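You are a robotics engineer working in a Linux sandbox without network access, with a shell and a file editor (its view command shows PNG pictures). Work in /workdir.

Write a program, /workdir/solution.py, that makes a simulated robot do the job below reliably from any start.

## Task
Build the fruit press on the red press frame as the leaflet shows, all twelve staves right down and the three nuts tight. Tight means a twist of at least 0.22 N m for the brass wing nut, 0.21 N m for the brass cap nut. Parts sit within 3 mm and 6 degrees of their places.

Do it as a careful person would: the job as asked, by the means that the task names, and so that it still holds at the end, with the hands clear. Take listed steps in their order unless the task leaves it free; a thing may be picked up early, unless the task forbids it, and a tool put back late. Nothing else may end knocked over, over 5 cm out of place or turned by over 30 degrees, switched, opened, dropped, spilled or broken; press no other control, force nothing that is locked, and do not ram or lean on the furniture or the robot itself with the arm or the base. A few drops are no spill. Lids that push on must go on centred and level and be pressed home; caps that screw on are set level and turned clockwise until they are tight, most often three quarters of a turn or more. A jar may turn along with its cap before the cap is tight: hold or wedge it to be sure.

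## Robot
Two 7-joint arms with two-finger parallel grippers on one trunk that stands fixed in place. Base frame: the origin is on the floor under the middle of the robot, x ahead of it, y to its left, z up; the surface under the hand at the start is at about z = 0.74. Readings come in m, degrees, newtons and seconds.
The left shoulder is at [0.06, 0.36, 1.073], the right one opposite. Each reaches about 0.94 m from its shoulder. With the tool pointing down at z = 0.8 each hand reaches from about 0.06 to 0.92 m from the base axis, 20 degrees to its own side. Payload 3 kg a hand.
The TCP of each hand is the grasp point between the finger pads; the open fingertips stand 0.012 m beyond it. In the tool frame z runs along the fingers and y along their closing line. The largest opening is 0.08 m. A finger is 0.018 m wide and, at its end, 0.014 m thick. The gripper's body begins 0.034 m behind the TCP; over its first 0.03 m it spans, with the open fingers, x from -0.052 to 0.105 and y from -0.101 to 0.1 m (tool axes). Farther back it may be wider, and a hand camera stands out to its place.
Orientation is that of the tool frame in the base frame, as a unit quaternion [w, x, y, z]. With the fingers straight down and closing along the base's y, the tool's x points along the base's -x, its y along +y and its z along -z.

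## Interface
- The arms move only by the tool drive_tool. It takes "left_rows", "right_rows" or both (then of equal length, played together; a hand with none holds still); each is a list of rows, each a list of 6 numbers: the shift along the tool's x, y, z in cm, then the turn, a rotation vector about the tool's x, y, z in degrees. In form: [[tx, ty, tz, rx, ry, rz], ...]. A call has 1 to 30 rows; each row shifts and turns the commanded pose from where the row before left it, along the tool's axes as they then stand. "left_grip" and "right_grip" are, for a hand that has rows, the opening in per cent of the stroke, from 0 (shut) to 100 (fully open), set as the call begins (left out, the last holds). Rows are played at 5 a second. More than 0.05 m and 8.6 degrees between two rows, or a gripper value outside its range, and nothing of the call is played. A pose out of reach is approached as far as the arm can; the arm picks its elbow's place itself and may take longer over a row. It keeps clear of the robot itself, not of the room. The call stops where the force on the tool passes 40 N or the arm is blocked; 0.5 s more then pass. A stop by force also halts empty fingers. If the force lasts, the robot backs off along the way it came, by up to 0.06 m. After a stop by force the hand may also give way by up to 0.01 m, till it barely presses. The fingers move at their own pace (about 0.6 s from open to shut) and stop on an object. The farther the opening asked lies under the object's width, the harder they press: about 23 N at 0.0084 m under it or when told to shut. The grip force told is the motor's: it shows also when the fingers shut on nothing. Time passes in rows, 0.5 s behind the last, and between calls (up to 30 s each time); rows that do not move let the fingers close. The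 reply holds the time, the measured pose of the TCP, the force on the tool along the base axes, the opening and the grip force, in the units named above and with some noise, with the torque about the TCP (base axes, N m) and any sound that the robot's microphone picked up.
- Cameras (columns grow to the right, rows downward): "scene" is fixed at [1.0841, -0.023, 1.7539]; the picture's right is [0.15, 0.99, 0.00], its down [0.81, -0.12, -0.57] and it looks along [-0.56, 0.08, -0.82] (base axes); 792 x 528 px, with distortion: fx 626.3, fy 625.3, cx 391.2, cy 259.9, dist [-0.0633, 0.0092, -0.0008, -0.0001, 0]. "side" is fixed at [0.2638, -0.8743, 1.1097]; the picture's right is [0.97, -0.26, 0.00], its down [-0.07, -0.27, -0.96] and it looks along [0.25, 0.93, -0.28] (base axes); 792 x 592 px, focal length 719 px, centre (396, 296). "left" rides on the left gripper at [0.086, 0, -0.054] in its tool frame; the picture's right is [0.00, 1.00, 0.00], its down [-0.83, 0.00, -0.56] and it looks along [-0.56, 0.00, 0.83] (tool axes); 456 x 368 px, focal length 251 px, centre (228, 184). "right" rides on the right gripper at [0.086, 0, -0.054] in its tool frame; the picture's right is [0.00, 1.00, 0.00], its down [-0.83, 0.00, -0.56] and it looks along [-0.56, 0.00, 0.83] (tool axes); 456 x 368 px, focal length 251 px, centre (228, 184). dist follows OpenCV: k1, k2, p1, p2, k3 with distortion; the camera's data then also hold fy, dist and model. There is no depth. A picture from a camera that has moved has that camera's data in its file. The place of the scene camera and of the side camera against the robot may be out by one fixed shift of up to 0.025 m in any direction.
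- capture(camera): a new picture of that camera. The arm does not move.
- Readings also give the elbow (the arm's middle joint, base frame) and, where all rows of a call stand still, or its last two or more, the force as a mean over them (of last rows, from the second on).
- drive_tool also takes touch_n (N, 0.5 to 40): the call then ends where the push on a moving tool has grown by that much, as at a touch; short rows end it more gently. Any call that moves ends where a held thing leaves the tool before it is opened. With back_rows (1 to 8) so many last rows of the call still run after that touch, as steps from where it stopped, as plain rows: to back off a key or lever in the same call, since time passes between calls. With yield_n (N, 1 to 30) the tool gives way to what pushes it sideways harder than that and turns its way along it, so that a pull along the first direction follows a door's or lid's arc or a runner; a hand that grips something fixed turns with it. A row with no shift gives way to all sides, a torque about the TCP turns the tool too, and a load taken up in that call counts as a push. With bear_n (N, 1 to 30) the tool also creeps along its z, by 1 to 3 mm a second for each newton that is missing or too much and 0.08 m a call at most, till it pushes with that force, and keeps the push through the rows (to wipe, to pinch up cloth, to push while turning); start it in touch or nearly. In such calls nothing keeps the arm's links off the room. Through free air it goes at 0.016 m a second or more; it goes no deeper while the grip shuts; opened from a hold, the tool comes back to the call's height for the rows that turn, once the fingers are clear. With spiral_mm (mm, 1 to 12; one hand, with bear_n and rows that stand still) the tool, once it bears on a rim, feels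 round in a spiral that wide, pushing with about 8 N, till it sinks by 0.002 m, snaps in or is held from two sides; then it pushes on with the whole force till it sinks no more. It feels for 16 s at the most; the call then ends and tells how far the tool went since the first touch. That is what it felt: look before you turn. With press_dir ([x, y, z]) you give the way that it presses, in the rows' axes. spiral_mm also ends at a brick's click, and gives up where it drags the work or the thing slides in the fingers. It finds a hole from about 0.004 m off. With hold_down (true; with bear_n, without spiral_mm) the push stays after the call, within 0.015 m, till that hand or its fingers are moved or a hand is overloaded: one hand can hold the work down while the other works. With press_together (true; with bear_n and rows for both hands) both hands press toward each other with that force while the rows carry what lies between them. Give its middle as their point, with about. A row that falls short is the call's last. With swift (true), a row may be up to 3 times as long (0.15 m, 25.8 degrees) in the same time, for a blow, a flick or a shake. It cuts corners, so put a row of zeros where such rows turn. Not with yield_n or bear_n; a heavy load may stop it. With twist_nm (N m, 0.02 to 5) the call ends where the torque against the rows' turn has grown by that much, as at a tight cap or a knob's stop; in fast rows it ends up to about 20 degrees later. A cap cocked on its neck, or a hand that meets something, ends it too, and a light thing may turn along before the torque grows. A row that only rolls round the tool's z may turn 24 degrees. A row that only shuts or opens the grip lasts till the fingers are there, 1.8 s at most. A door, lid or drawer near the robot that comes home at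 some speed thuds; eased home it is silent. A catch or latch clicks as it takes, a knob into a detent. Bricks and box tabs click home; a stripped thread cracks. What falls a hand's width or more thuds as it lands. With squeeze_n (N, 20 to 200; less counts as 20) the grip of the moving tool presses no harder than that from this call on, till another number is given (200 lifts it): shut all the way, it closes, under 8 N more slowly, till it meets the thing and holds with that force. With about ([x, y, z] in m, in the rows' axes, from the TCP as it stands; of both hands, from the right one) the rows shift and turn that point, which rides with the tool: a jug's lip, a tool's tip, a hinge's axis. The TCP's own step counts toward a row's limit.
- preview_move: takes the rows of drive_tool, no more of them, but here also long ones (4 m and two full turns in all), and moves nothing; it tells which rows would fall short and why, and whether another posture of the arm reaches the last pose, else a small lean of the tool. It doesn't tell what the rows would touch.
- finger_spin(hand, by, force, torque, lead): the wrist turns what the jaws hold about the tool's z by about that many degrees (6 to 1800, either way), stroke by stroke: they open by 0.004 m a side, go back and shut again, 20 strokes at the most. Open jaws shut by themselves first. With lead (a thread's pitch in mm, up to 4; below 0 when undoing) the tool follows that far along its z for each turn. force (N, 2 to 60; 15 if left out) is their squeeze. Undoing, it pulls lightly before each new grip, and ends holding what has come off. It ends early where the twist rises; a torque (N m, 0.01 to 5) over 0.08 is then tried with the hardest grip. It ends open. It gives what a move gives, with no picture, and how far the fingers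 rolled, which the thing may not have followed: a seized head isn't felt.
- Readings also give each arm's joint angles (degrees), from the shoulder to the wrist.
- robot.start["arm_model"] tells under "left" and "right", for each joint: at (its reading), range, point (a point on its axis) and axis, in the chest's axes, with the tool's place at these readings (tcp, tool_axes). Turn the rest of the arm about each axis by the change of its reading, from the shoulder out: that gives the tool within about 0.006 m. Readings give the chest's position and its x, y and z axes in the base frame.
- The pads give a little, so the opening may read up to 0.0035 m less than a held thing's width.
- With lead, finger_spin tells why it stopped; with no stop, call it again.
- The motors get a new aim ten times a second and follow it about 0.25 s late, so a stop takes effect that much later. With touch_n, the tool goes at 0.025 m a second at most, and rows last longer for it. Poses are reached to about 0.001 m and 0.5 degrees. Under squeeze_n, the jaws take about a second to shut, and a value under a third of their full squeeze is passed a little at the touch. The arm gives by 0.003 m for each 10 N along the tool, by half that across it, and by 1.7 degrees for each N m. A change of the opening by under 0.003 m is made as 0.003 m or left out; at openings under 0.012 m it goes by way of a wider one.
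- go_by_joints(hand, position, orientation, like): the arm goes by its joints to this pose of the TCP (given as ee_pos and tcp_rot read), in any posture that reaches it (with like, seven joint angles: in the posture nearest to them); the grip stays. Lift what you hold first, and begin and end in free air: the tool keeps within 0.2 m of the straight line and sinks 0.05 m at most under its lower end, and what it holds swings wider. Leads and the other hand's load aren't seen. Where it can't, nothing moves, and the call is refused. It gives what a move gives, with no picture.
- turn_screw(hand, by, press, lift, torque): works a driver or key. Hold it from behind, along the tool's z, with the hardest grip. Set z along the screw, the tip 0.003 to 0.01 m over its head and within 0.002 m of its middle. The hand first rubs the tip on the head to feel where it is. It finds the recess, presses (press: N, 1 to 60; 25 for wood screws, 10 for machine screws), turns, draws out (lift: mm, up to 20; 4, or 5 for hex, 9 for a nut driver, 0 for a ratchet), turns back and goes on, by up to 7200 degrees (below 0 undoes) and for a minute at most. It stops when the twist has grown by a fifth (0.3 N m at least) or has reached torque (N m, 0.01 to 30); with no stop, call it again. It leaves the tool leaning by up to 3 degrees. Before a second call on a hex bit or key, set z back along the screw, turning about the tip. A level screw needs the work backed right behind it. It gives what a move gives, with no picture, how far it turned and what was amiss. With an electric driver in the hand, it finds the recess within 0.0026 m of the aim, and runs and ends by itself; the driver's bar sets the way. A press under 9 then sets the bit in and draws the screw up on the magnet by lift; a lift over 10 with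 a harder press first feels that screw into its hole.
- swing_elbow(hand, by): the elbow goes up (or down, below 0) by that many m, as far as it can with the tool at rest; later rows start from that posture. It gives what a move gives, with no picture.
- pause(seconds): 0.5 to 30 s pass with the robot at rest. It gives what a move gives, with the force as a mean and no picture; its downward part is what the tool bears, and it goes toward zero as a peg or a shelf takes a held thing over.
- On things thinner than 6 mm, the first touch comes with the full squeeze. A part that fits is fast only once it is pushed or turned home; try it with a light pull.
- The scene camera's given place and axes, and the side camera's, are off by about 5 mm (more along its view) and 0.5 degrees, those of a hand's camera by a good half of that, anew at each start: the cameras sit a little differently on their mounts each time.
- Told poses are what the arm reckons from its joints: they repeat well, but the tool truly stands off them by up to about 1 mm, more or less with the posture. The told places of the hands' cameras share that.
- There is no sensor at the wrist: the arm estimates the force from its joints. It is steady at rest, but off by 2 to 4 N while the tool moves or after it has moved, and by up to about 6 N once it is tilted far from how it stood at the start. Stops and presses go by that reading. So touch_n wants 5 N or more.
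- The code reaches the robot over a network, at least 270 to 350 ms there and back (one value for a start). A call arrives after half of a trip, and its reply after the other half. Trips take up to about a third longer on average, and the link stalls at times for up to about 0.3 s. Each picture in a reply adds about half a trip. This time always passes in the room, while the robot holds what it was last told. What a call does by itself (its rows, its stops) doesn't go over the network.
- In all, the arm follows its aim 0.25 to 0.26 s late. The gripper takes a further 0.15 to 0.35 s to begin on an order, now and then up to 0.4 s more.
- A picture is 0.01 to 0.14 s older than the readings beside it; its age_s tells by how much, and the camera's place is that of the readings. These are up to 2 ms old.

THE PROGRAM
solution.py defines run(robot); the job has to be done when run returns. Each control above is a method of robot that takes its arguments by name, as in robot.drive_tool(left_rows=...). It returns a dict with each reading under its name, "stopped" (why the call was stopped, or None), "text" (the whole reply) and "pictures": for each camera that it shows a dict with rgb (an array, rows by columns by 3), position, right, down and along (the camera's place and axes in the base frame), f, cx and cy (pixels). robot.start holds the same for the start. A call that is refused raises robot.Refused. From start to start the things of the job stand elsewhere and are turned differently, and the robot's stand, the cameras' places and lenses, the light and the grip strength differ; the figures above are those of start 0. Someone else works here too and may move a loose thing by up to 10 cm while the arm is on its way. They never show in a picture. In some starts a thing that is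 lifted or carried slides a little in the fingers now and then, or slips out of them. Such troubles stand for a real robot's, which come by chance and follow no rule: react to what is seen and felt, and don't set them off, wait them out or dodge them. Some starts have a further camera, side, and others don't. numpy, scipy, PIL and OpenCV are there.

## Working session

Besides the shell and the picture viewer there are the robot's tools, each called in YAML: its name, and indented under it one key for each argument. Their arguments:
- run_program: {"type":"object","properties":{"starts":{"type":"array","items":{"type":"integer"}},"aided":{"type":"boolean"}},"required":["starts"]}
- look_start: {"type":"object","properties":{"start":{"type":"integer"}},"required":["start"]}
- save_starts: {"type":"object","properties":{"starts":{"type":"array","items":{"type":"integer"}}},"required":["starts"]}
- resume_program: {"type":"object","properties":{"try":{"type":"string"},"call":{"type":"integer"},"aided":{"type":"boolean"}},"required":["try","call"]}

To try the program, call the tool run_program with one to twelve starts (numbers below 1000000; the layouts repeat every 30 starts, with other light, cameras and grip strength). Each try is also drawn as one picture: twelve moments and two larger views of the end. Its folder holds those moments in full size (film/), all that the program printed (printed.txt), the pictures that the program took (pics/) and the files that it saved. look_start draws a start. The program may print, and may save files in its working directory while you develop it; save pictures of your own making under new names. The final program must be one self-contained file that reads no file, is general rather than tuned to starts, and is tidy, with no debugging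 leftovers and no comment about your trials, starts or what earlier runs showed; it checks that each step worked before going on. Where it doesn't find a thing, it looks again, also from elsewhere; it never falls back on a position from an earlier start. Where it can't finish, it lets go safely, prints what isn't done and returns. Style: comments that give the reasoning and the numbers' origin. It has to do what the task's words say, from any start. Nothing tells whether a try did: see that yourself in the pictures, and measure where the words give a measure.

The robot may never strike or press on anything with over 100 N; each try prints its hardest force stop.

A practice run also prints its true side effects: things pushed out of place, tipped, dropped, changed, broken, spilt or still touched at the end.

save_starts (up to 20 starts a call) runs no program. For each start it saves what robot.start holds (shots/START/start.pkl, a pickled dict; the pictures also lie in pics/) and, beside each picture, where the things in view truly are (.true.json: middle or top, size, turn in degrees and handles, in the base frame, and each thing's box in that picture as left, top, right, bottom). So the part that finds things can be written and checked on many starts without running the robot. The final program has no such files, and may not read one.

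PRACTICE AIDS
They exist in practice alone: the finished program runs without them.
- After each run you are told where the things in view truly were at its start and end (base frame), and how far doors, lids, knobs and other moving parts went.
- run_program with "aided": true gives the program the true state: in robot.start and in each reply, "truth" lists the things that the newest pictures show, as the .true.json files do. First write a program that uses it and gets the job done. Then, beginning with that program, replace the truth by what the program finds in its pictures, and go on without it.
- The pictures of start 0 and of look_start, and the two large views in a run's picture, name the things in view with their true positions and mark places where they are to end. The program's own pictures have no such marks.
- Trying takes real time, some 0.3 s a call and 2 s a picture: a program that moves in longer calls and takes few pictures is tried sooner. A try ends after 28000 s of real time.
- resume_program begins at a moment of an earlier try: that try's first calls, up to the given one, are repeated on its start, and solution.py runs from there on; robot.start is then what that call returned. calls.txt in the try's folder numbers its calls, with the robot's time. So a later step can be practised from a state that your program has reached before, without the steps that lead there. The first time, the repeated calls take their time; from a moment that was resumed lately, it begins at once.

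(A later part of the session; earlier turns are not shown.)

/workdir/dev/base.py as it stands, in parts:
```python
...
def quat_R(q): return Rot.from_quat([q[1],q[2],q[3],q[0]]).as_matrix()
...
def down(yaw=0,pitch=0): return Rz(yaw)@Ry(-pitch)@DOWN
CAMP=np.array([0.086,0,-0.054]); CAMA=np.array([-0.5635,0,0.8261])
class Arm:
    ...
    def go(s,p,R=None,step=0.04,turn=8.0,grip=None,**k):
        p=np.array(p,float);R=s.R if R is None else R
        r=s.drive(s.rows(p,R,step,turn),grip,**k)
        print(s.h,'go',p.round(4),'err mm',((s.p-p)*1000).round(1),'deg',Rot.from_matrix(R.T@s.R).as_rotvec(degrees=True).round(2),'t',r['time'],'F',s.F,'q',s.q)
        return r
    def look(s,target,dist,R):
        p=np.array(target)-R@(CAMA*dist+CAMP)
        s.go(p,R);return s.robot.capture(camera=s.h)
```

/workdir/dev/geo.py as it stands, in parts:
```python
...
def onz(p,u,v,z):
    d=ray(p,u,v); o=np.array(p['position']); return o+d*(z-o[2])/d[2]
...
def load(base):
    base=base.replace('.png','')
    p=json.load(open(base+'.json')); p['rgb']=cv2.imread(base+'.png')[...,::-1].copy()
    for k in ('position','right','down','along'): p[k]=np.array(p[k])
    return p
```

```bash
cd /workdir; ls runs/003_start0 runs/003_start0/pics | head -80; head -30 runs/003_start0/printed.txt | cut -c1-400; head -8 runs/003_start0/calls.txt | cut -c1-250
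```

```text
runs/003_start0:
calls.txt
film
film.png
pics
printed.txt
solution.py

runs/003_start0/pics:
000_left.json
000_left.png
000_right.json
000_right.png
000_scene.json
000_scene.png
000_side.json
000_side.png
004_left.json
004_left.png
006_left.json
006_left.png
008_left.json
008_left.png
011_left.json
011_left.png
013_left.json
013_left.png
015_left.json
015_left.png
018_left.json
018_left.png
020_left.json
020_left.png
024_left.json
024_left.png
028_left.json
028_left.png
030_left.json
030_left.png
033_left.json
033_left.png
036_left.json
036_left.png
041_right.json
041_right.png
044_right.json
044_right.png
048_right.json
048_right.png
053_right.json
053_right.png
055_scene.json
055_scene.png
right go [ 0.45 -0.4   1.15] err mm [-0.4 -0.4 -0.5] deg [-0.23 -0.11  0.  ] t 2.1 F [0.7 0.2 2.5] q [6.9, -30.9, -10.8, 136.9, -5.6, 73.5, -0.9]
time: 2.1
left_ee_pos: [0.516, 0.3956, 1.1356]
left_tcp_rot: [-0.001, 0.0, 1.0, 0.0]
left_force: [-0.3, 0.3, -0.3]
left_ft_torque: [0.14, -0.08, -0.08]
left_finger_gap: 0.0799
left_grasp_force: 0.0
left_joint angles: [-4.1, -18.0, -0.3, 128.3, -0.1, 69.7, -4.4]
left_elbow: [0.0408, 0.359, 1.399]
right_ee_pos: [0.4496, -0.4004, 1.1495]
right_tcp_rot: [0.001, 0.0, 1.0, 0.002]
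right_force: [0.7, 0.2, 2.5]
right_ft_torque: [-0.12, 0.09, -0.02]
right_finger_gap: 0.0799
right_grasp_force: 0.1
right_joint angles: [6.9, -30.9, -10.8, 136.9, -5.6, 73.5, -0.9]
right_elbow: [-0.03, -0.386, 1.3858]
right joints allow a turn about the tool's z of: [130.0, -260.0]
chest position: [0.0, -0.0, 1.0731]
chest axes: [[1.0, -0.0001, -0.0001], [0.0001, 1.0, -0.0001], [0.0001, 0.0001, 1.0]]
dict_keys(['stopped', 'text', 'time', 'left_ee_pos', 'left_tcp_rot', 'left_force', 'left_ft_torque', 'left_finger_gap', 'left_grasp_force', 'left_joint angles', 'left_elbow', 'right_ee_pos', 'right_tcp_rot', 'right_force', 'right_ft_torque', 'right_finger_gap', 'right_grasp_force', 'right_joint angles', 'right_elbow', "right joints allow a turn about the tool's z of", 'chest position', 'chest axes
left go [0.8219 0.22   1.0392] err mm [-0.1 -1.2  0.1] deg [-0.02  0.1  -0.11] t 5.0 F [-1.5  1.  -0.9] q [7.2, 32.0, 4.8, 84.6, -9.8, 42.4, 17.0]
left go [0.8219 0.13   1.0392] err mm [-0.5  1.   0.1] deg [-0.13 -0.01 -0.09] t 7.1 F [-0.9  1.5 -0.1] q [14.7, 36.5, 4.1, 76.9, -12.7, 46.2, 24.9]
left go [0.8219 0.03   1.0392] err mm [-0.5  0.4  0.6] deg [ 0.16 -0.15  0.2 ] t 9.2 F [-0.6  1.   0. ] q [22.7, 46.1, 3.7, 60.5, -14.4, 54.0, 31.1]
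left go [ 0.8219 -0.06    1.0392] err mm [-1.5 20.5 -0.5] deg [ 0.34  0.1  -0.07] t 11.3 F [-0.9  0.3 -1.1] q [29.1, 66.0, 2.9, 25.0, -13.9, 70.2, 32.3]
left go [ 0.8104 -0.06    0.9842] err mm [ 8.6 20.2 51.6] deg [  0.23 -11.43  -0.02] t 13.0 F [-0.8  0.3 -0.4] q [29.1, 65.4, 2.8, 26.3, -13.6, 69.9, 32.4]
left go [0.8104 0.03   0.9842] err mm [-0.1  0.5  0.7] deg [ 0.01 -0.21  0.11] t 15.2 F [-0.6  1.4  0. ] q [20.2, 55.4, 9.0, 48.5, -12.6, 67.4, 28.6]
left go [0.8104 0.13   0.9842] err mm [-0.6 -1.   0.4] deg [0.01 0.13 0.11] t 17.2 F [-2.1  0.1 -0.6] q [11.7, 43.9, 9.1, 68.8, -10.9, 58.6, 22.6]
left go [0.8104 0.22   0.9842] err mm [0.6 0.2 0.3] deg [0.01 0.13 0.11] t 19.3 F [-1.2  0.6 -1.3] q [4.5, 38.8, 8.7, 77.6, -9.0, 54.5, 15.3]
1 2.1 s drive_tool
2 5.0 s drive_tool
3 5.4 s capture
4 7.1 s drive_tool
5 7.5 s capture
6 9.2 s drive_tool
7 9.5 s capture
8 11.3 s drive_tool
```

```bash
cd /workdir; cat > dev/sheet.py <<'E'
import sys,cv2,numpy as np,os
def sheet(files,out,cols=3,scale=1.0,flip=False):
    ims=[]
    for f in files:
        im=cv2.imread(f)
        if flip: im=im[::-1,::-1].copy()
        im=cv2.resize(im,None,fx=scale,fy=scale,interpolation=cv2.INTER_CUBIC if scale>1 else cv2.INTER_AREA)
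        cv2.putText(im,os.path.basename(f)[:-4],(4,16),0,0.55,(0,255,255),2); ims.append(im)
    h=max(i.shape[0] for i in ims);w=max(i.shape[1] for i in ims)
    ims=[cv2.copyMakeBorder(i,0,h-i.shape[0],0,w-i.shape[1],0) for i in ims]
    while len(ims)%cols: ims.append(ims[0]*0)
    cv2.imwrite(out,np.vstack([np.hstack(ims[k:k+cols]) for k in range(0,len(ims),cols)]))
if __name__=='__main__':
    sheet(sys.argv[5:],sys.argv[1],int(sys.argv[2]),float(sys.argv[3]),sys.argv[4]=='1')
E
P=runs/003_start0/pics; python3 dev/sheet.py v/a.png 2 1.7 1 $P/004_left.png $P/008_left.png $P/020_left.png $P/015_left.png;  python3 dev/sheet.py v/b.png 3 1.2 0 $P/0{24,28,30,33,36}_left.png $P/0{41,44,48,53}_right.png
```

```text
(no output)
```

View /workdir/v/a.png

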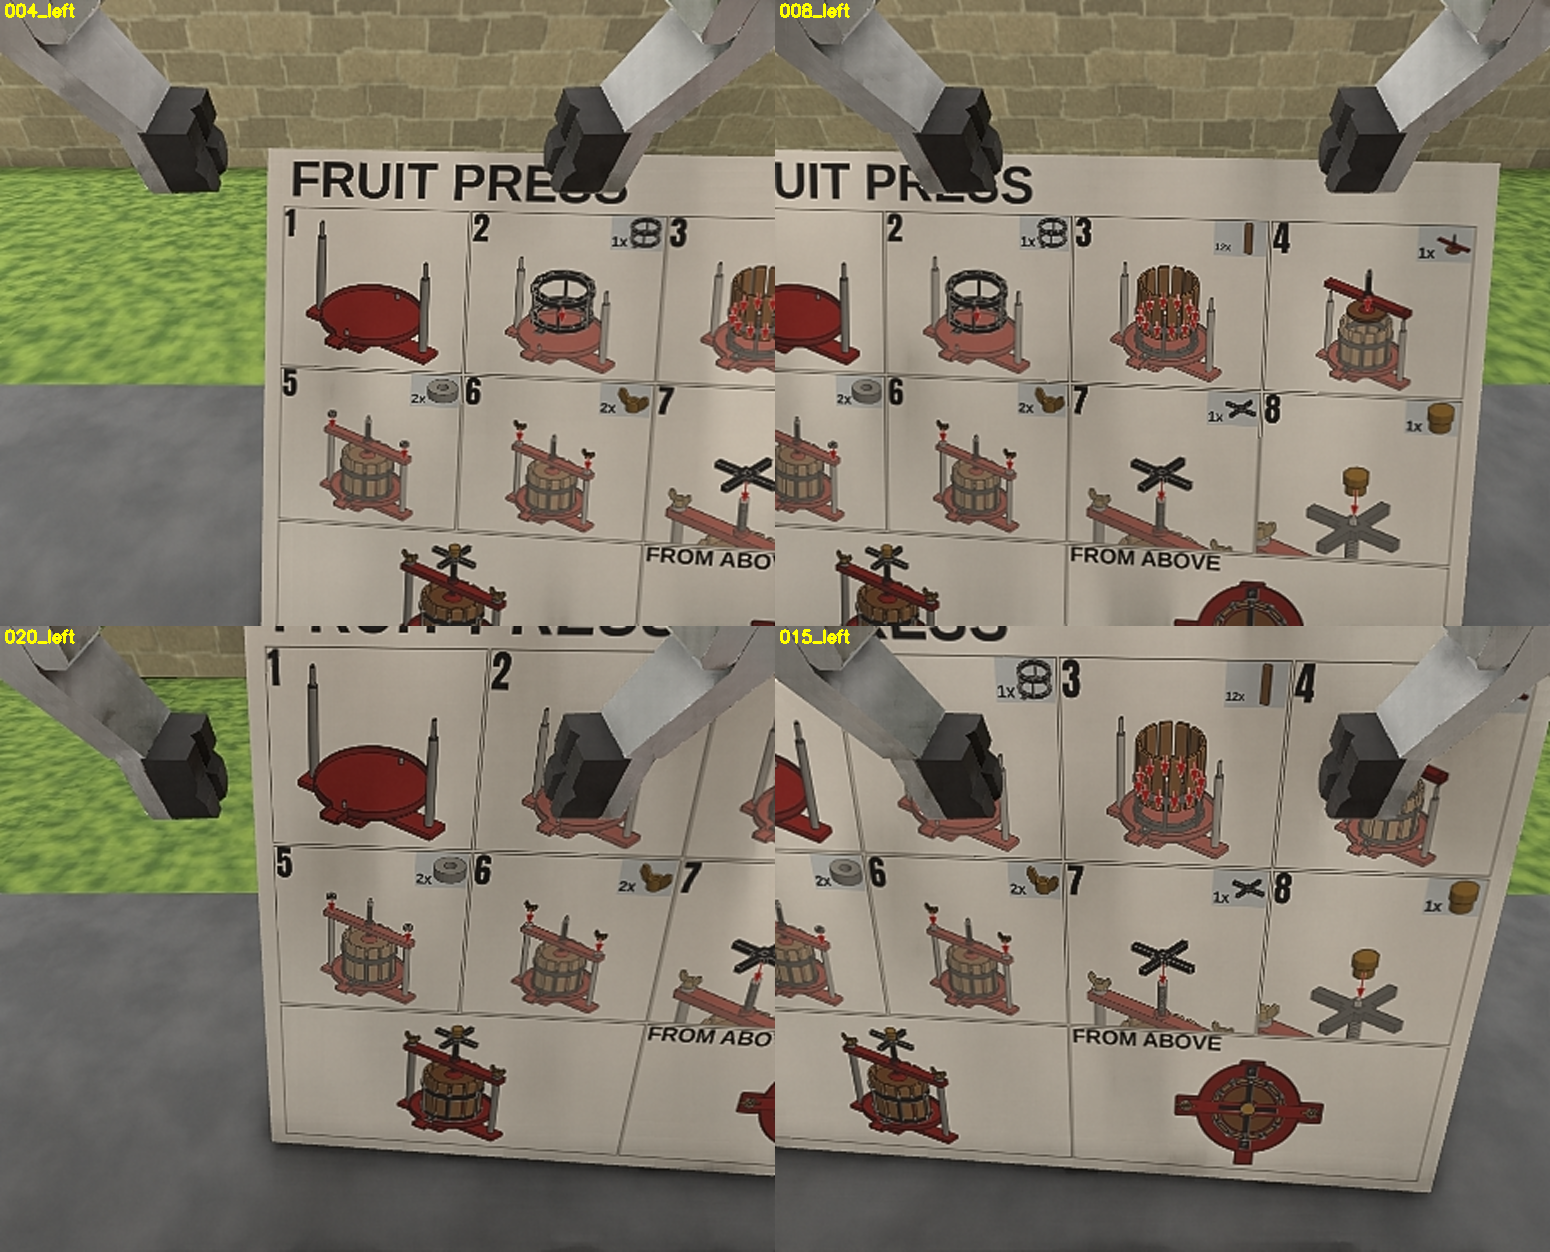

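View /workdir/v/b.png

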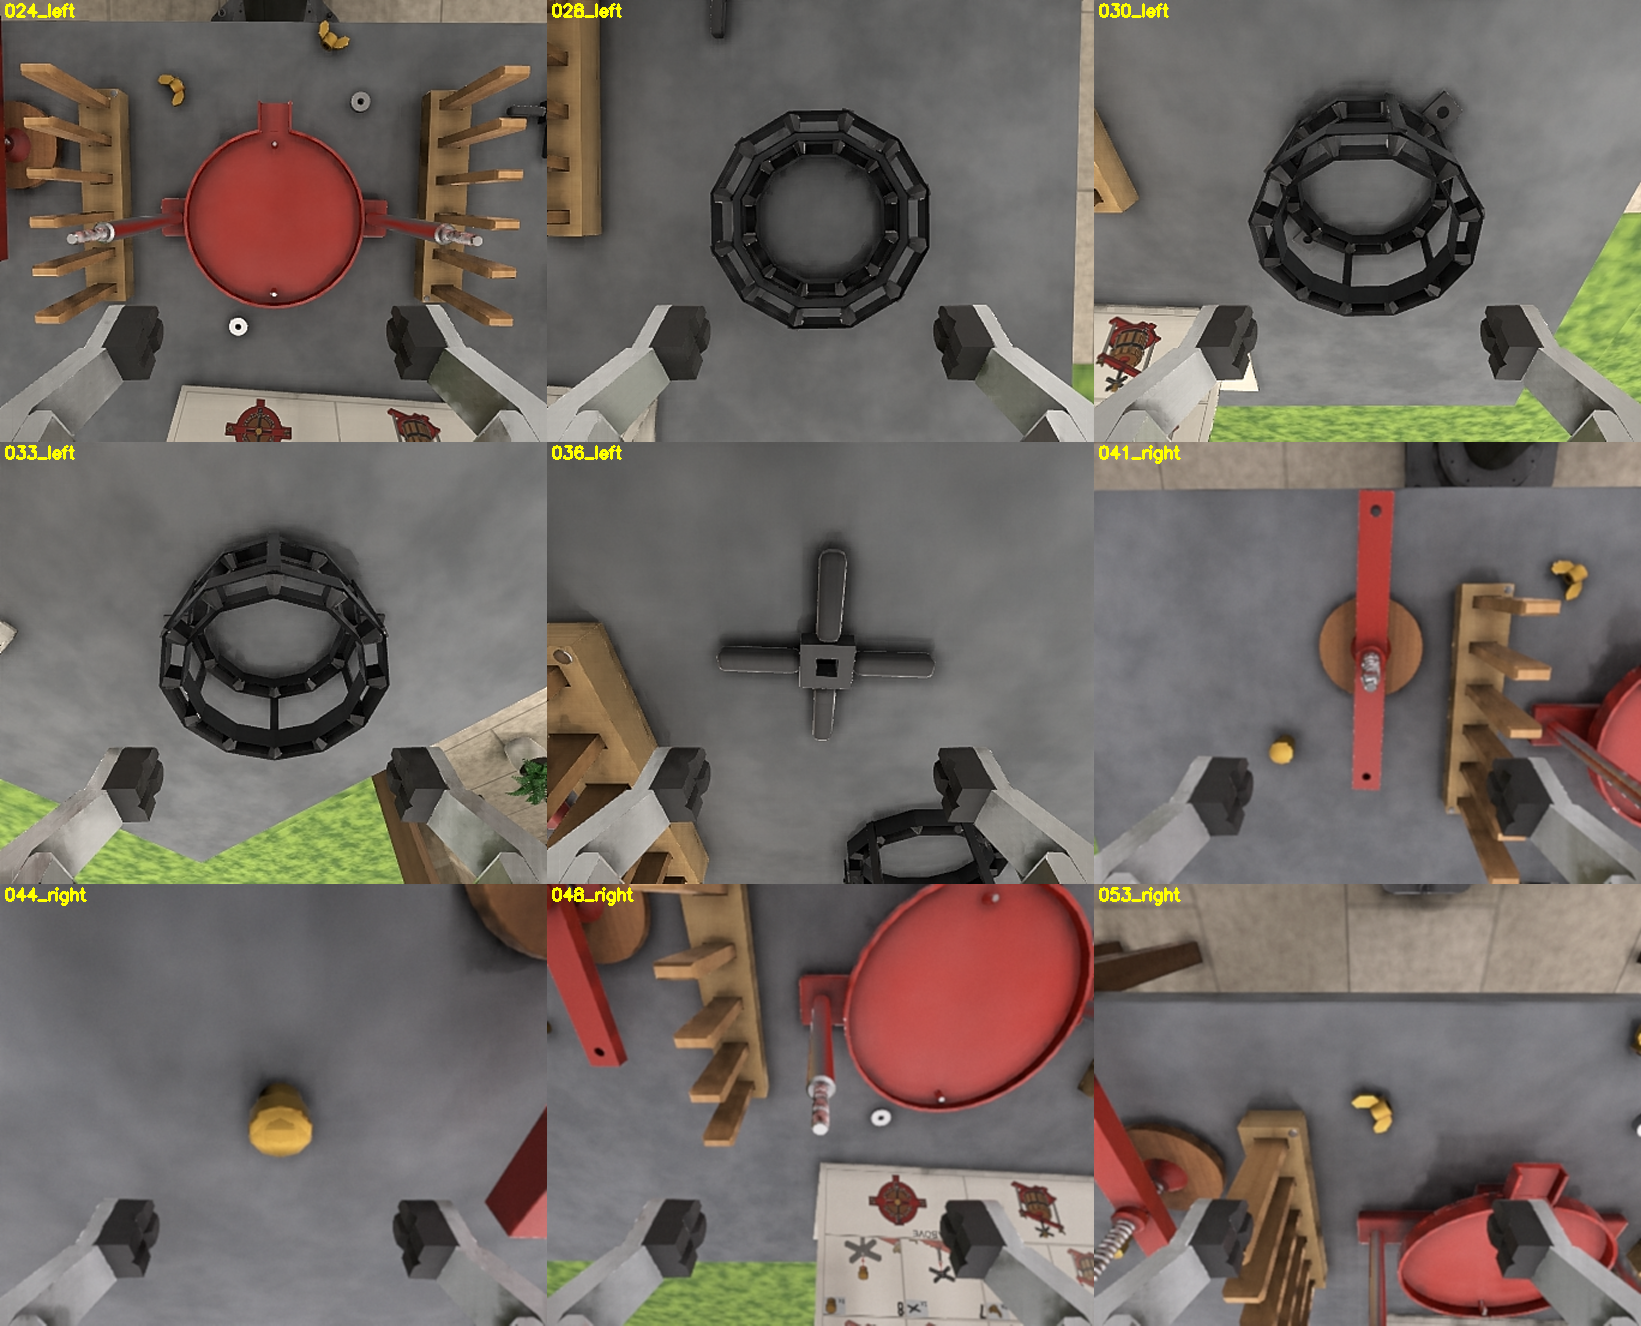

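```bash
cd /workdir/dev
python3 - <<'E'
from geo import *
from base import *
ims=[]
for i in range(12):
    s=pickle.load(open(f'../shots/{i}/start.pkl','rb'))
    for h in ('left','right'):
        p=s['pictures'][h];R=quat_R(s[h+'_tcp_rot'])
        print(i,h,(R.T@(p['position']-s[h+'_ee_pos'])*1000).round(1),(R.T@p['along']).round(4),(R.T@p['right']).round(4),p['f'],p['cx'],p['cy'])
    im=s['pictures']['left']['rgb'][...,::-1]
    ims.append(np.hstack([im[235:340,60:160],im[235:340,296:396]]))
cv2.imwrite('../v/a.png',cv2.resize(np.vstack([np.hstack(ims[k:k+3]) for k in range(0,12,3)]),None,fx=2.2,fy=2.2,interpolation=cv2.INTER_CUBIC))
E
```

```text
0 left [ 86.2   0.8 -55.1] [-0.5643  0.001   0.8257] [-7.0e-04  1.0e+00 -1.7e-03] 251.1 228.0 184.0
0 right [ 86.8   0.4 -54.1] [-0.5635  0.0015  0.8261] [-2.0e-04  1.0e+00 -1.9e-03] 251.1 228.0 184.0
1 left [ 85.7  -0.6 -55.2] [-0.5625 -0.0012  0.8268] [-5.0e-04  1.0e+00  1.2e-03] 251.1 228.0 184.0
1 right [ 85.4  -0.1 -53.9] [-0.562  -0.0015  0.8271] [-8.0e-04  1.0e+00  1.3e-03] 251.1 228.0 184.0
2 left [ 85.9  -0.6 -54.6] [-0.5629  0.0014  0.8265] [ 2.2e-03  1.0e+00 -2.0e-04] 251.1 228.0 184.0
2 right [ 85.7  -0.2 -54.1] [-0.5627  0.0018  0.8267] [ 2.3e-03  1.0e+00 -6.0e-04] 251.1 228.0 184.0
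3 left [ 86.5  -0.5 -54.7] [-0.562   0.0017  0.8271] [ 2.0e-04  1.0e+00 -1.9e-03] 251.1 228.0 184.0
3 right [ 86.1  -0.1 -53.9] [-0.5619  0.0013  0.8272] [ 0.      1.     -0.0016] 251.1 228.0 184.0
4 left [ 85.8  -0.4 -54.9] [-0.563  -0.0015  0.8265] [-4.0e-04  1.0e+00  1.6e-03] 251.1 228.0 184.0
4 right [ 85.7  -0.1 -54.1] [-0.5623 -0.002   0.827 ] [-1.0e-04  1.0e+00  2.3e-03] 251.1 228.0 184.0
5 left [ 85.9   0.4 -55. ] [-5.624e-01 -5.000e-04  8.269e-01] [-1.8e-03  1.0e+00 -5.0e-04] 251.1 228.0 184.0
5 right [ 86.1   0.4 -54. ] [-5.627e-01 -5.000e-04  8.267e-01] [-7.e-04  1.e+00  2.e-04] 251.1 228.0 184.0
6 left [ 85.6  -0.1 -55. ] [-5.622e-01 -4.000e-04  8.270e-01] [-4.e-04  1.e+00  2.e-04] 251.1 228.0 184.0
6 right [ 86.1   0.4 -54.2] [-5.617e-01  5.000e-04  8.273e-01] [-6.e-04  1.e+00 -1.e-03] 251.1 228.0 184.0
7 left [ 86.1   0.6 -54.7] [-0.5623 -0.0013  0.8269] [-1.2e-03  1.0e+00  8.0e-04] 251.1 228.0 184.0
7 right [ 86.5   0.1 -54.1] [-0.5616 -0.0016  0.8275] [-0.0011  1.      0.0012] 251.1 228.0 184.0
8 left [ 86.4  -0.8 -54.7] [-5.623e-01 -5.000e-04  8.270e-01] [-3.e-04  1.e+00  5.e-04] 251.1 228.0 184.0
8 right [ 85.9  -0.7 -53.9] [-0.5618 -0.0011  0.8273] [-1.2e-03  1.0e+00  5.0e-04] 251.1 228.0 184.0
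9 left [ 85.5   0.2 -54.8] [-0.5624  0.0014  0.8269] [ 0.0012  1.     -0.001 ] 251.1 228.0 184.0
9 right [ 85.8   0.5 -54.3] [-5.624e-01  7.000e-04  8.269e-01] [ 6.e-04  1.e+00 -5.e-04] 251.1 228.0 184.0
10 left [ 87.   -0.3 -54.7] [-5.629e-01 -2.000e-04  8.265e-01] [0.0016 1.     0.0013] 251.1 228.0 184.0
10 right [ 86.8  -0.5 -53.9] [-5.619e-01 -7.000e-04  8.272e-01] [0.e+00 1.e+00 9.e-04] 251.1 228.0 184.0
11 left [ 85.9   0.1 -54.7] [-5.631e-01  5.000e-04  8.265e-01] [1.1e-03 1.0e+00 2.0e-04] 251.1 228.0 184.0
11 right [ 86.3   0.4 -54.3] [-0.5615  0.0019  0.8274] [ 0.0019  1.     -0.0011] 251.1 228.0 184.0
```

View /workdir/v/a.png

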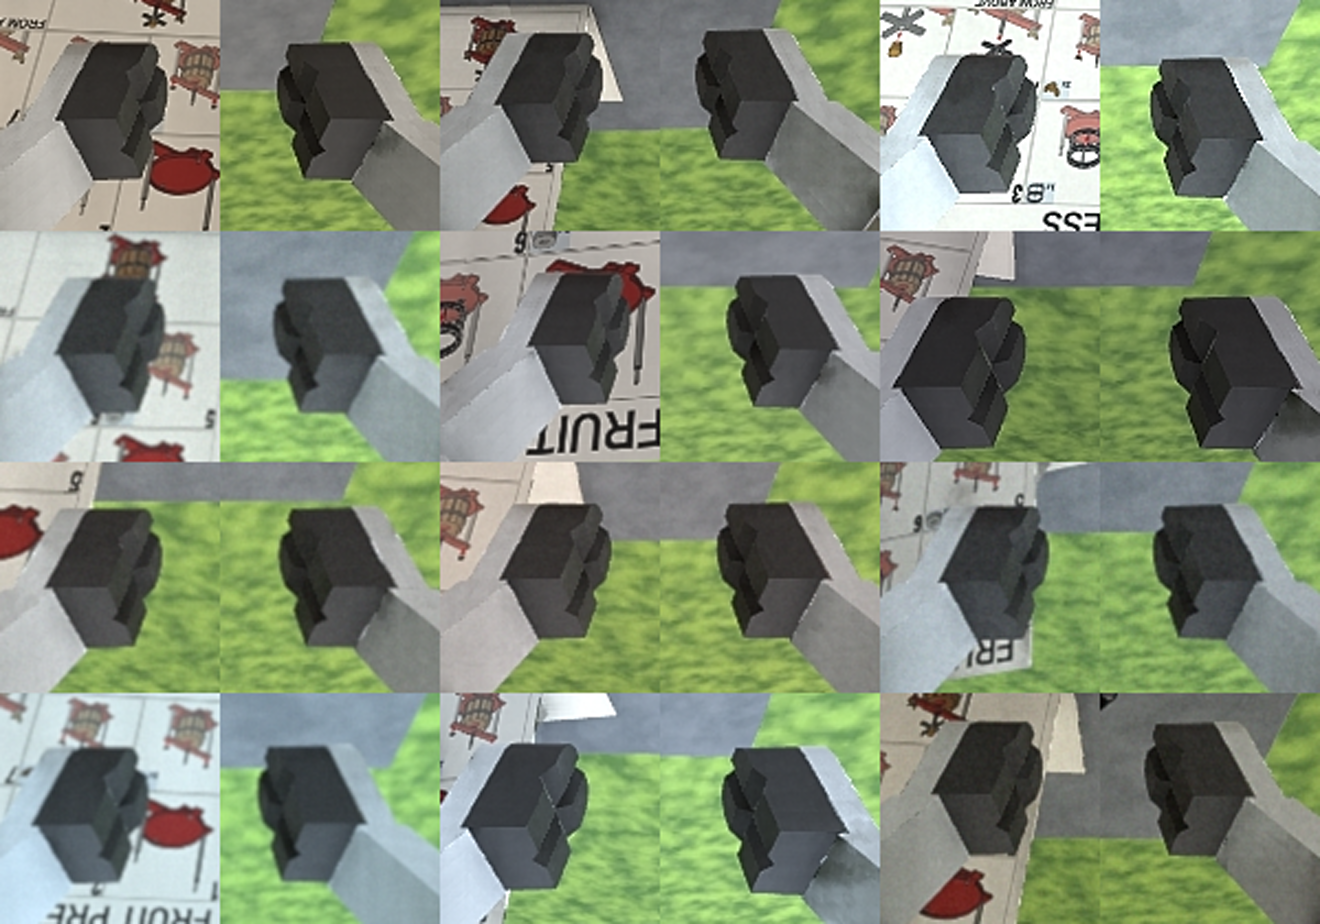

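```bash
cd /workdir/dev; python3 - <<'E'
from geo import *
from base import *
import glob
for i in range(30):
    s=pickle.load(open(f'../shots/{i}/start.pkl','rb'))
    o=[]
    for h in ('left','right'):
        g=cv2.cvtColor(s['pictures'][h]['rgb'],cv2.COLOR_RGB2GRAY).astype('f4')[240:340]
        a=np.hypot(cv2.Sobel(g,-1,1,0),cv2.Sobel(g,-1,0,1));b=cv2.GaussianBlur(g,(0,0),1.5);b=np.hypot(cv2.Sobel(b,-1,1,0),cv2.Sobel(b,-1,0,1))
        o.append(round(float(np.percentile(a,99.5)/np.percentile(b,99.5)),2))
    print(i,o,end='; ')
print()
ims=[]
for i in [0,1,2,3,4,5,9,15,21,29,14,24]:
    s=pickle.load(open(f'../shots/{i}/start.pkl','rb'))
    p=s['pictures']['side'];im=p['rgb'];hsv=cv2.cvtColor(im,cv2.COLOR_RGB2HSV)
    m=((hsv[...,0]>14)&(hsv[...,0]<27)&(hsv[...,1]>165)&(hsv[...,2]>90)).astype('u1');m[:280]=0
    m=cv2.morphologyEx(m,cv2.MORPH_CLOSE,np.ones((9,9)))
    n,l,st,c=cv2.connectedComponentsWithStats(m)
    k=0
    for j in np.argsort(-st[:,4]):
        if j==0 or st[j,4]<40 or st[j,2]>60 or st[j,3]>60: continue
        cr=cv2.getRectSubPix(im[...,::-1].copy(),(56,56),tuple(c[j]));cr=cv2.resize(cr,None,fx=3,fy=3,interpolation=cv2.INTER_CUBIC);cv2.putText(cr,str(i),(2,15),0,.5,(0,255,0),2);ims.append(cr);k+=1
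        if k==3:break
while len(ims)%9: ims.append(ims[0]*0)
cv2.imwrite('../v/a.png',np.vstack([np.hstack(ims[k:k+9]) for k in range(0,len(ims),9)]))
E
```

```text
0 [2.52, 1.77]; 1 [2.42, 2.33]; 2 [3.01, 2.38]; 3 [1.83, 2.19]; 4 [2.7, 2.51]; 5 [2.54, 2.29]; 6 [1.98, 2.46]; 7 [2.11, 2.1]; 8 [2.22, 2.65]; 9 [1.84, 2.27]; 10 [2.19, 1.64]; 11 [2.19, 2.44]; 12 [1.73, 2.6]; 13 [2.43, 2.76]; 14 [2.81, 1.94]; 15 [1.9, 2.14]; 16 [2.05, 1.65]; 17 [2.07, 2.35]; 18 [3.19, 2.78]; 19 [2.27, 1.95]; 20 [2.46, 2.29]; 21 [2.18, 2.37]; 22 [2.52, 1.76]; 23 [2.35, 1.81]; 24 [1.98, 2.62]; 25 [1.89, 1.67]; 26 [2.52, 2.99]; 27 [2.41, 2.54]; 28 [2.32, 2.12]; 29 [2.52, 2.4]; 
```

View /workdir/v/a.png

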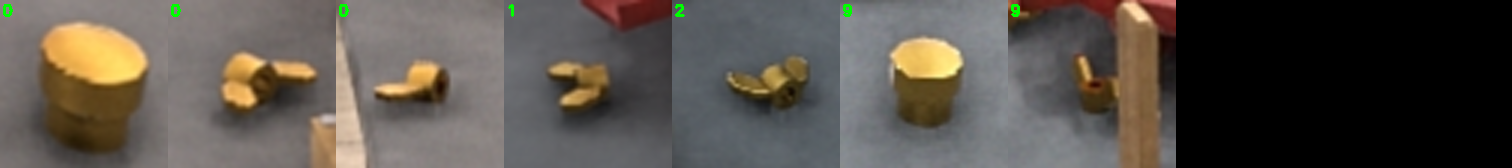

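```bash
cd /workdir/dev; python3 - <<'E'
from geo import *
s=pickle.load(open('../shots/2/start.pkl','rb'));sc=s['pictures']['scene']
off=np.array([0.439,-0.185,0.748])-onz(sc,316,352,.748);print(off)
for n,uv in dict(w1=(195,299),w2=(250,350),cap=(420,450),handle=(165,245),col=(299,238)).items(): print(n,onz(sc,*uv,.748))
print(s['left_ee_pos'],s['right_ee_pos'])
E
cat > ex2.py <<'E'
def run(robot):
    L=Arm(robot,'left');A=Arm(robot,'right')
    def orbit(a,t,d,views,up=1.05):
        for i,(yaw,pitch) in enumerate(views):
            R=down(yaw,pitch);p=np.array(t)-R@(CAMA*d+CAMP)
            if i==0:
                a.go([a.p[0],a.p[1],max(up,a.p[2])]);a.go([p[0],p[1],max(up,p[2])],R)
            a.look(t,d,R)
    L.go([0.45,0.40,1.15],down())
    orbit(A,[0.5,-0.05,0.80],0.36,[(0,-30),(0,0),(45,0),(90,0),(90,-20),(-45,0),(-90,-10)],1.1)
    orbit(A,[0.5,-0.173,0.935],0.12,[(0,0),(0,35),(-60,35)])
    orbit(A,[0.587,-0.05,0.775],0.14,[(0,0),(0,-20)])
    orbit(A,[0.607,-0.501,0.83],0.27,[(0,-30),(0,0),(0,25)])
    orbit(A,[0.607,-0.501,0.85],0.15,[(0,-30),(0,0),(0,30),(-30,35)])
    A.go([0.45,-0.50,1.05],down())
    A.go([0.45,-0.40,1.15],down())
    orbit(L,[0.5,-0.05,0.80],0.36,[(0,-30),(0,0),(-45,0),(-90,0),(-90,-20),(45,0),(90,-10)],1.1)
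    orbit(L,[0.586,0.357,0.80],0.19,[(-11,-33),(-11,0),(-11,25),(-56,0),(-101,0),(-101,25)],1.0)
    orbit(L,[0.586-0.065,0.357,0.825],0.115,[(-11,-33),(-11,-15)],0.95)
    L.go(L.p+[0,0,0.1])
E
cat base.py ex2.py > ../solution.py
```

```text
[ 1.73440728e-02 -1.39613780e-02  1.11022302e-16]
w1 [0.30326808 0.08394576 0.748     ]
w2 [ 0.32987608 -0.09790392  0.748     ]
cap [ 0.44532899 -0.43461982  0.748     ]
handle [0.31780724 0.28158896 0.748     ]
col [0.56191914 0.13076234 0.748     ]
[0.4706, 0.2179, 1.1715] [0.6093, -0.201, 1.1202]
```

run_program:
  starts: [2]
  aided: true

```text
start 2: the program ran to its end; ended at 133 s after 88 calls; force stops 0; side effects: none; picture: runs/004_start2/film.png
truly, at the start (base frame, m): black hoop cage middle [0.586, 0.357, 0.784], turned -11.0 degrees; beech stave middle [0.36, 0.165, 0.804], turned -90.0 degrees; beech stave middle [0.406, 0.165, 0.804], turned -90.0 degrees; beech stave middle [0.452, 0.165, 0.804], turned -90.0 degrees; beech stave middle [0.498, 0.165, 0.804], turned -90.0 degrees; beech stave middle [0.544, 0.165, 0.804], turned -90.0 degrees; beech stave middle [0.59, 0.165, 0.804], turned -90.0 degrees; beech stave middle [0.36, -0.265, 0.804], turned -90.0 degrees; beech stave middle [0.406, -0.265, 0.804], turned -90.0 degrees; beech stave middle [0.452, -0.265, 0.804], turned -90.0 degrees; beech stave middle [0.498, -0.265, 0.804], turned -90.0 degrees; beech stave middle [0.544, -0.265, 0.804], turned -90.0 degrees; beech stave middle [0.59, -0.265, 0.804], turned -90.0 degrees; press head middle [0.607, -0.501, 0.812], turned -86.0 degrees; steel collar middle [0.572, 0.109, 0.744], turned -179.0 degrees; steel collar middle [0.439, -0.185, 0.744], turned -82.0 degrees
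truly, at the end (base frame, m): black hoop cage middle [0.586, 0.357, 0.784], turned -11.0 degrees; beech stave middle [0.36, 0.165, 0.804], turned -90.0 degrees; beech stave middle [0.406, 0.165, 0.804], turned -90.0 degrees; beech stave middle [0.452, 0.165, 0.804], turned -90.0 degrees; beech stave middle [0.498, 0.165, 0.804], turned -90.0 degrees; beech stave middle [0.544, 0.165, 0.804], turned -90.0 degrees; beech stave middle [0.59, 0.165, 0.804], turned -90.0 degrees; beech stave middle [0.36, -0.265, 0.804], turned -90.0 degrees; beech stave middle [0.406, -0.265, 0.804], turned -90.0 degrees; beech stave middle [0.452, -0.265, 0.804], turned -90.0 degrees; beech stave middle [0.498, -0.265, 0.804], turned -90.0 degrees; beech stave middle [0.544, -0.265, 0.804], turned -90.0 degrees; beech stave middle [0.59, -0.265, 0.804], turned -90.0 degrees; press head middle [0.607, -0.501, 0.812], turned -86.0 degrees; steel collar middle [0.572, 0.109, 0.744], turned -179.0 degrees; steel collar middle [0.439, -0.185, 0.744], turned -82.0 degrees
  1.1  1.1] q [25.6, -1.5, 8.0, 124.4, 0.3, 57.2, -56.6]
left go [ 0.5    -0.0234  1.0687] err mm [-0.3  0.3 -0.3] deg [-0.28 -0.13 -0.3 ] t 94.4 F [-0.1  0.4  0.9] q [33.7, 15.1, 13.4, 97.8, -17.2, 82.6, -38.1]
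left go [ 0.4174 -0.1326  1.0434] err mm [-0.6 -0.5 -0.6] deg [-0.32 -0.13  0.08] t 99.1 F [1.2 1.6 1.3] q [47.0, 12.0, 7.6, 107.2, -1.8, 61.2, 100.2]
left go [ 0.5    -0.1228  1.06  ] err mm [ 0.  -0.3  1.2] deg [-0.08  0.31 -0.01] t 102.0 F [-0.9  1.4  0.5] q [92.2, 23.0, -52.8, 101.2, 30.0, 60.6, 118.6]
left go [ 0.5    -0.1231  1.0612] err mm [ 0.3  0.5 -0.3] deg [-0.01 -0.17  0.08] t 103.5 F [-0.7  1.5  0.3] q [92.1, 23.0, -52.8, 101.3, 29.8, 60.5, 118.6]
left go [0.6237 0.3497 1.    ] err mm [-0.3 -1.1  0. ] deg [ 0.25 -0.37 -0.05] t 107.7 F [-1.4  1.3  2.1] q [38.4, 35.5, -45.8, 88.4, 14.5, 97.8, -21.7]
left go [0.6237 0.3497 0.8978] err mm [ 0.3  0.8 -0.3] deg [-0.14  0.16  0.21] t 109.2 F [-1.2  0.8  1.6] q [36.9, 43.3, -42.8, 92.5, 18.7, 87.7, -23.2]
left go [0.5653 0.361  0.903 ] err mm [ 0.3 -0.8  0.2] deg [-0.11  0.01  0.02] t 111.7 F [ 0.8  0.2 -0.6] q [52.4, 13.4, -51.5, 135.6, 17.3, 37.2, -23.4]
left go [0.5245 0.3689 0.8844] err mm [-0.5  0.9  0.5] deg [-0.03 -0.17 -0.18] t 114.0 F [1.7 0.9 1.1] q [35.7, 6.9, -26.5, 148.2, 83.2, 3.4, -83.2]
left go [0.5742 0.3745 0.903 ] err mm [ 0.6 -0.8 -0.5] deg [0.01 0.51 0.46] t 116.7 F [0.  1.1 0.5] q [38.4, 12.6, -39.3, 133.8, 12.5, 37.3, -66.6]
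left go [0.59   0.3777 0.903 ] err mm [-0.5  1.2  0.3] deg [-0.16  0.02 -0.45] t 120.0 F [0.4 0.  0.5] q [31.9, 13.9, -33.6, 131.1, 12.5, 37.8, -111.4]
left go [0.5979 0.4185 0.8844] err mm [ 0.6 -1.6  0.6] deg [-0.29 -0.24  0.04] t 122.2 F [-0.2  1.8  0.9] q [12.5, 22.1, -25.7, 119.8, 39.3, 57.9, -140.1]
left go [0.5985 0.4169 0.95  ] err mm [ 0.   1.1 -0.5] deg [ 0.02  0.16 -0.  ] t 123.9 F [0.5 0.5 0.2] q [13.1, 14.9, -27.1, 119.1, 33.5, 63.2, -134.3]
left go [0.5604 0.3493 0.95  ] err mm [-0.9 -0.2  0.1] deg [-0.14  0.29 -0.14] t 127.4 F [0.7 1.4 1.8] q [36.8, 24.2, -37.4, 108.1, 7.1, 85.3, -15.8]
left go [0.5604 0.3493 0.8478] err mm [ 0.8 -0.2 -0. ] deg [0.18 0.02 0.31] t 128.8 F [-0.3  0.8  3. ] q [34.4, 34.8, -34.3, 109.9, 13.2, 74.5, -19.1]
left go [0.5515 0.3511 0.8591] err mm [-0.   0.  -0.6] deg [ 0.13 -0.13  0.24] t 130.7 F [-0.5  1.9  1.3] q [38.5, 21.6, -36.7, 127.7, 13.7, 50.6, -19.3]
left go [0.5515 0.3511 0.9585] err mm [-0.6  0.   0.7] deg [-0.14 -0.22 -0.02] t 132.6 F [-0.3  0.8  0.3] q [41.2, 8.4, -40.2, 125.7, 3.2, 62.5, -12.3]
```

```bash
cd /workdir; P=runs/004_start2/pics; R=($(ls $P/*_right.png)); L=($(ls $P/*_left.png)); echo ${#R[@]} ${#L[@]}; python3 dev/sheet.py v/a.png 3 1.2 0 ${R[@]:8:2} ${R[@]:11:1} ${R[@]:13:1} ${R[@]:15:5}; python3 dev/sheet.py v/b.png 3 1.2 0 ${L[@]:8:3} ${L[@]:12:4} ${L[@]:1:1} ${L[@]:4:1}
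cd dev; python3 - <<'E'
from geo import *
import glob
for f in sorted(glob.glob('../runs/004_start2/pics/*_left.png'))[:3]: print(open(f.replace('png','json')).read())
E
```

```text
20 16
{"position": [0.3847, 0.2173, 1.2261], "right": [-0.0022, 1.0, 0.0002], "down": [0.8265, 0.0017, 0.5629], "along": [0.5629, 0.0014, -0.8265], "f": 251.1, "cx": 228.0, "cy": 184.0, "age_s": 0.04}
{"position": [0.4727, -0.0495, 1.1597], "right": [0.0028, 1.0, -0.0033], "down": [0.9973, -0.0026, 0.0734], "along": [0.0734, -0.0035, -0.9973], "f": 251.1, "cx": 228.0, "cy": 184.0, "age_s": 0.052}
{"position": [0.2982, -0.0518, 1.0967], "right": [-0.0056, 1.0, -0.0022], "down": [0.8272, 0.006, 0.5619], "along": [0.5619, 0.0013, -0.8272], "f": 251.1, "cx": 228.0, "cy": 184.0, "age_s": 0.032}
```

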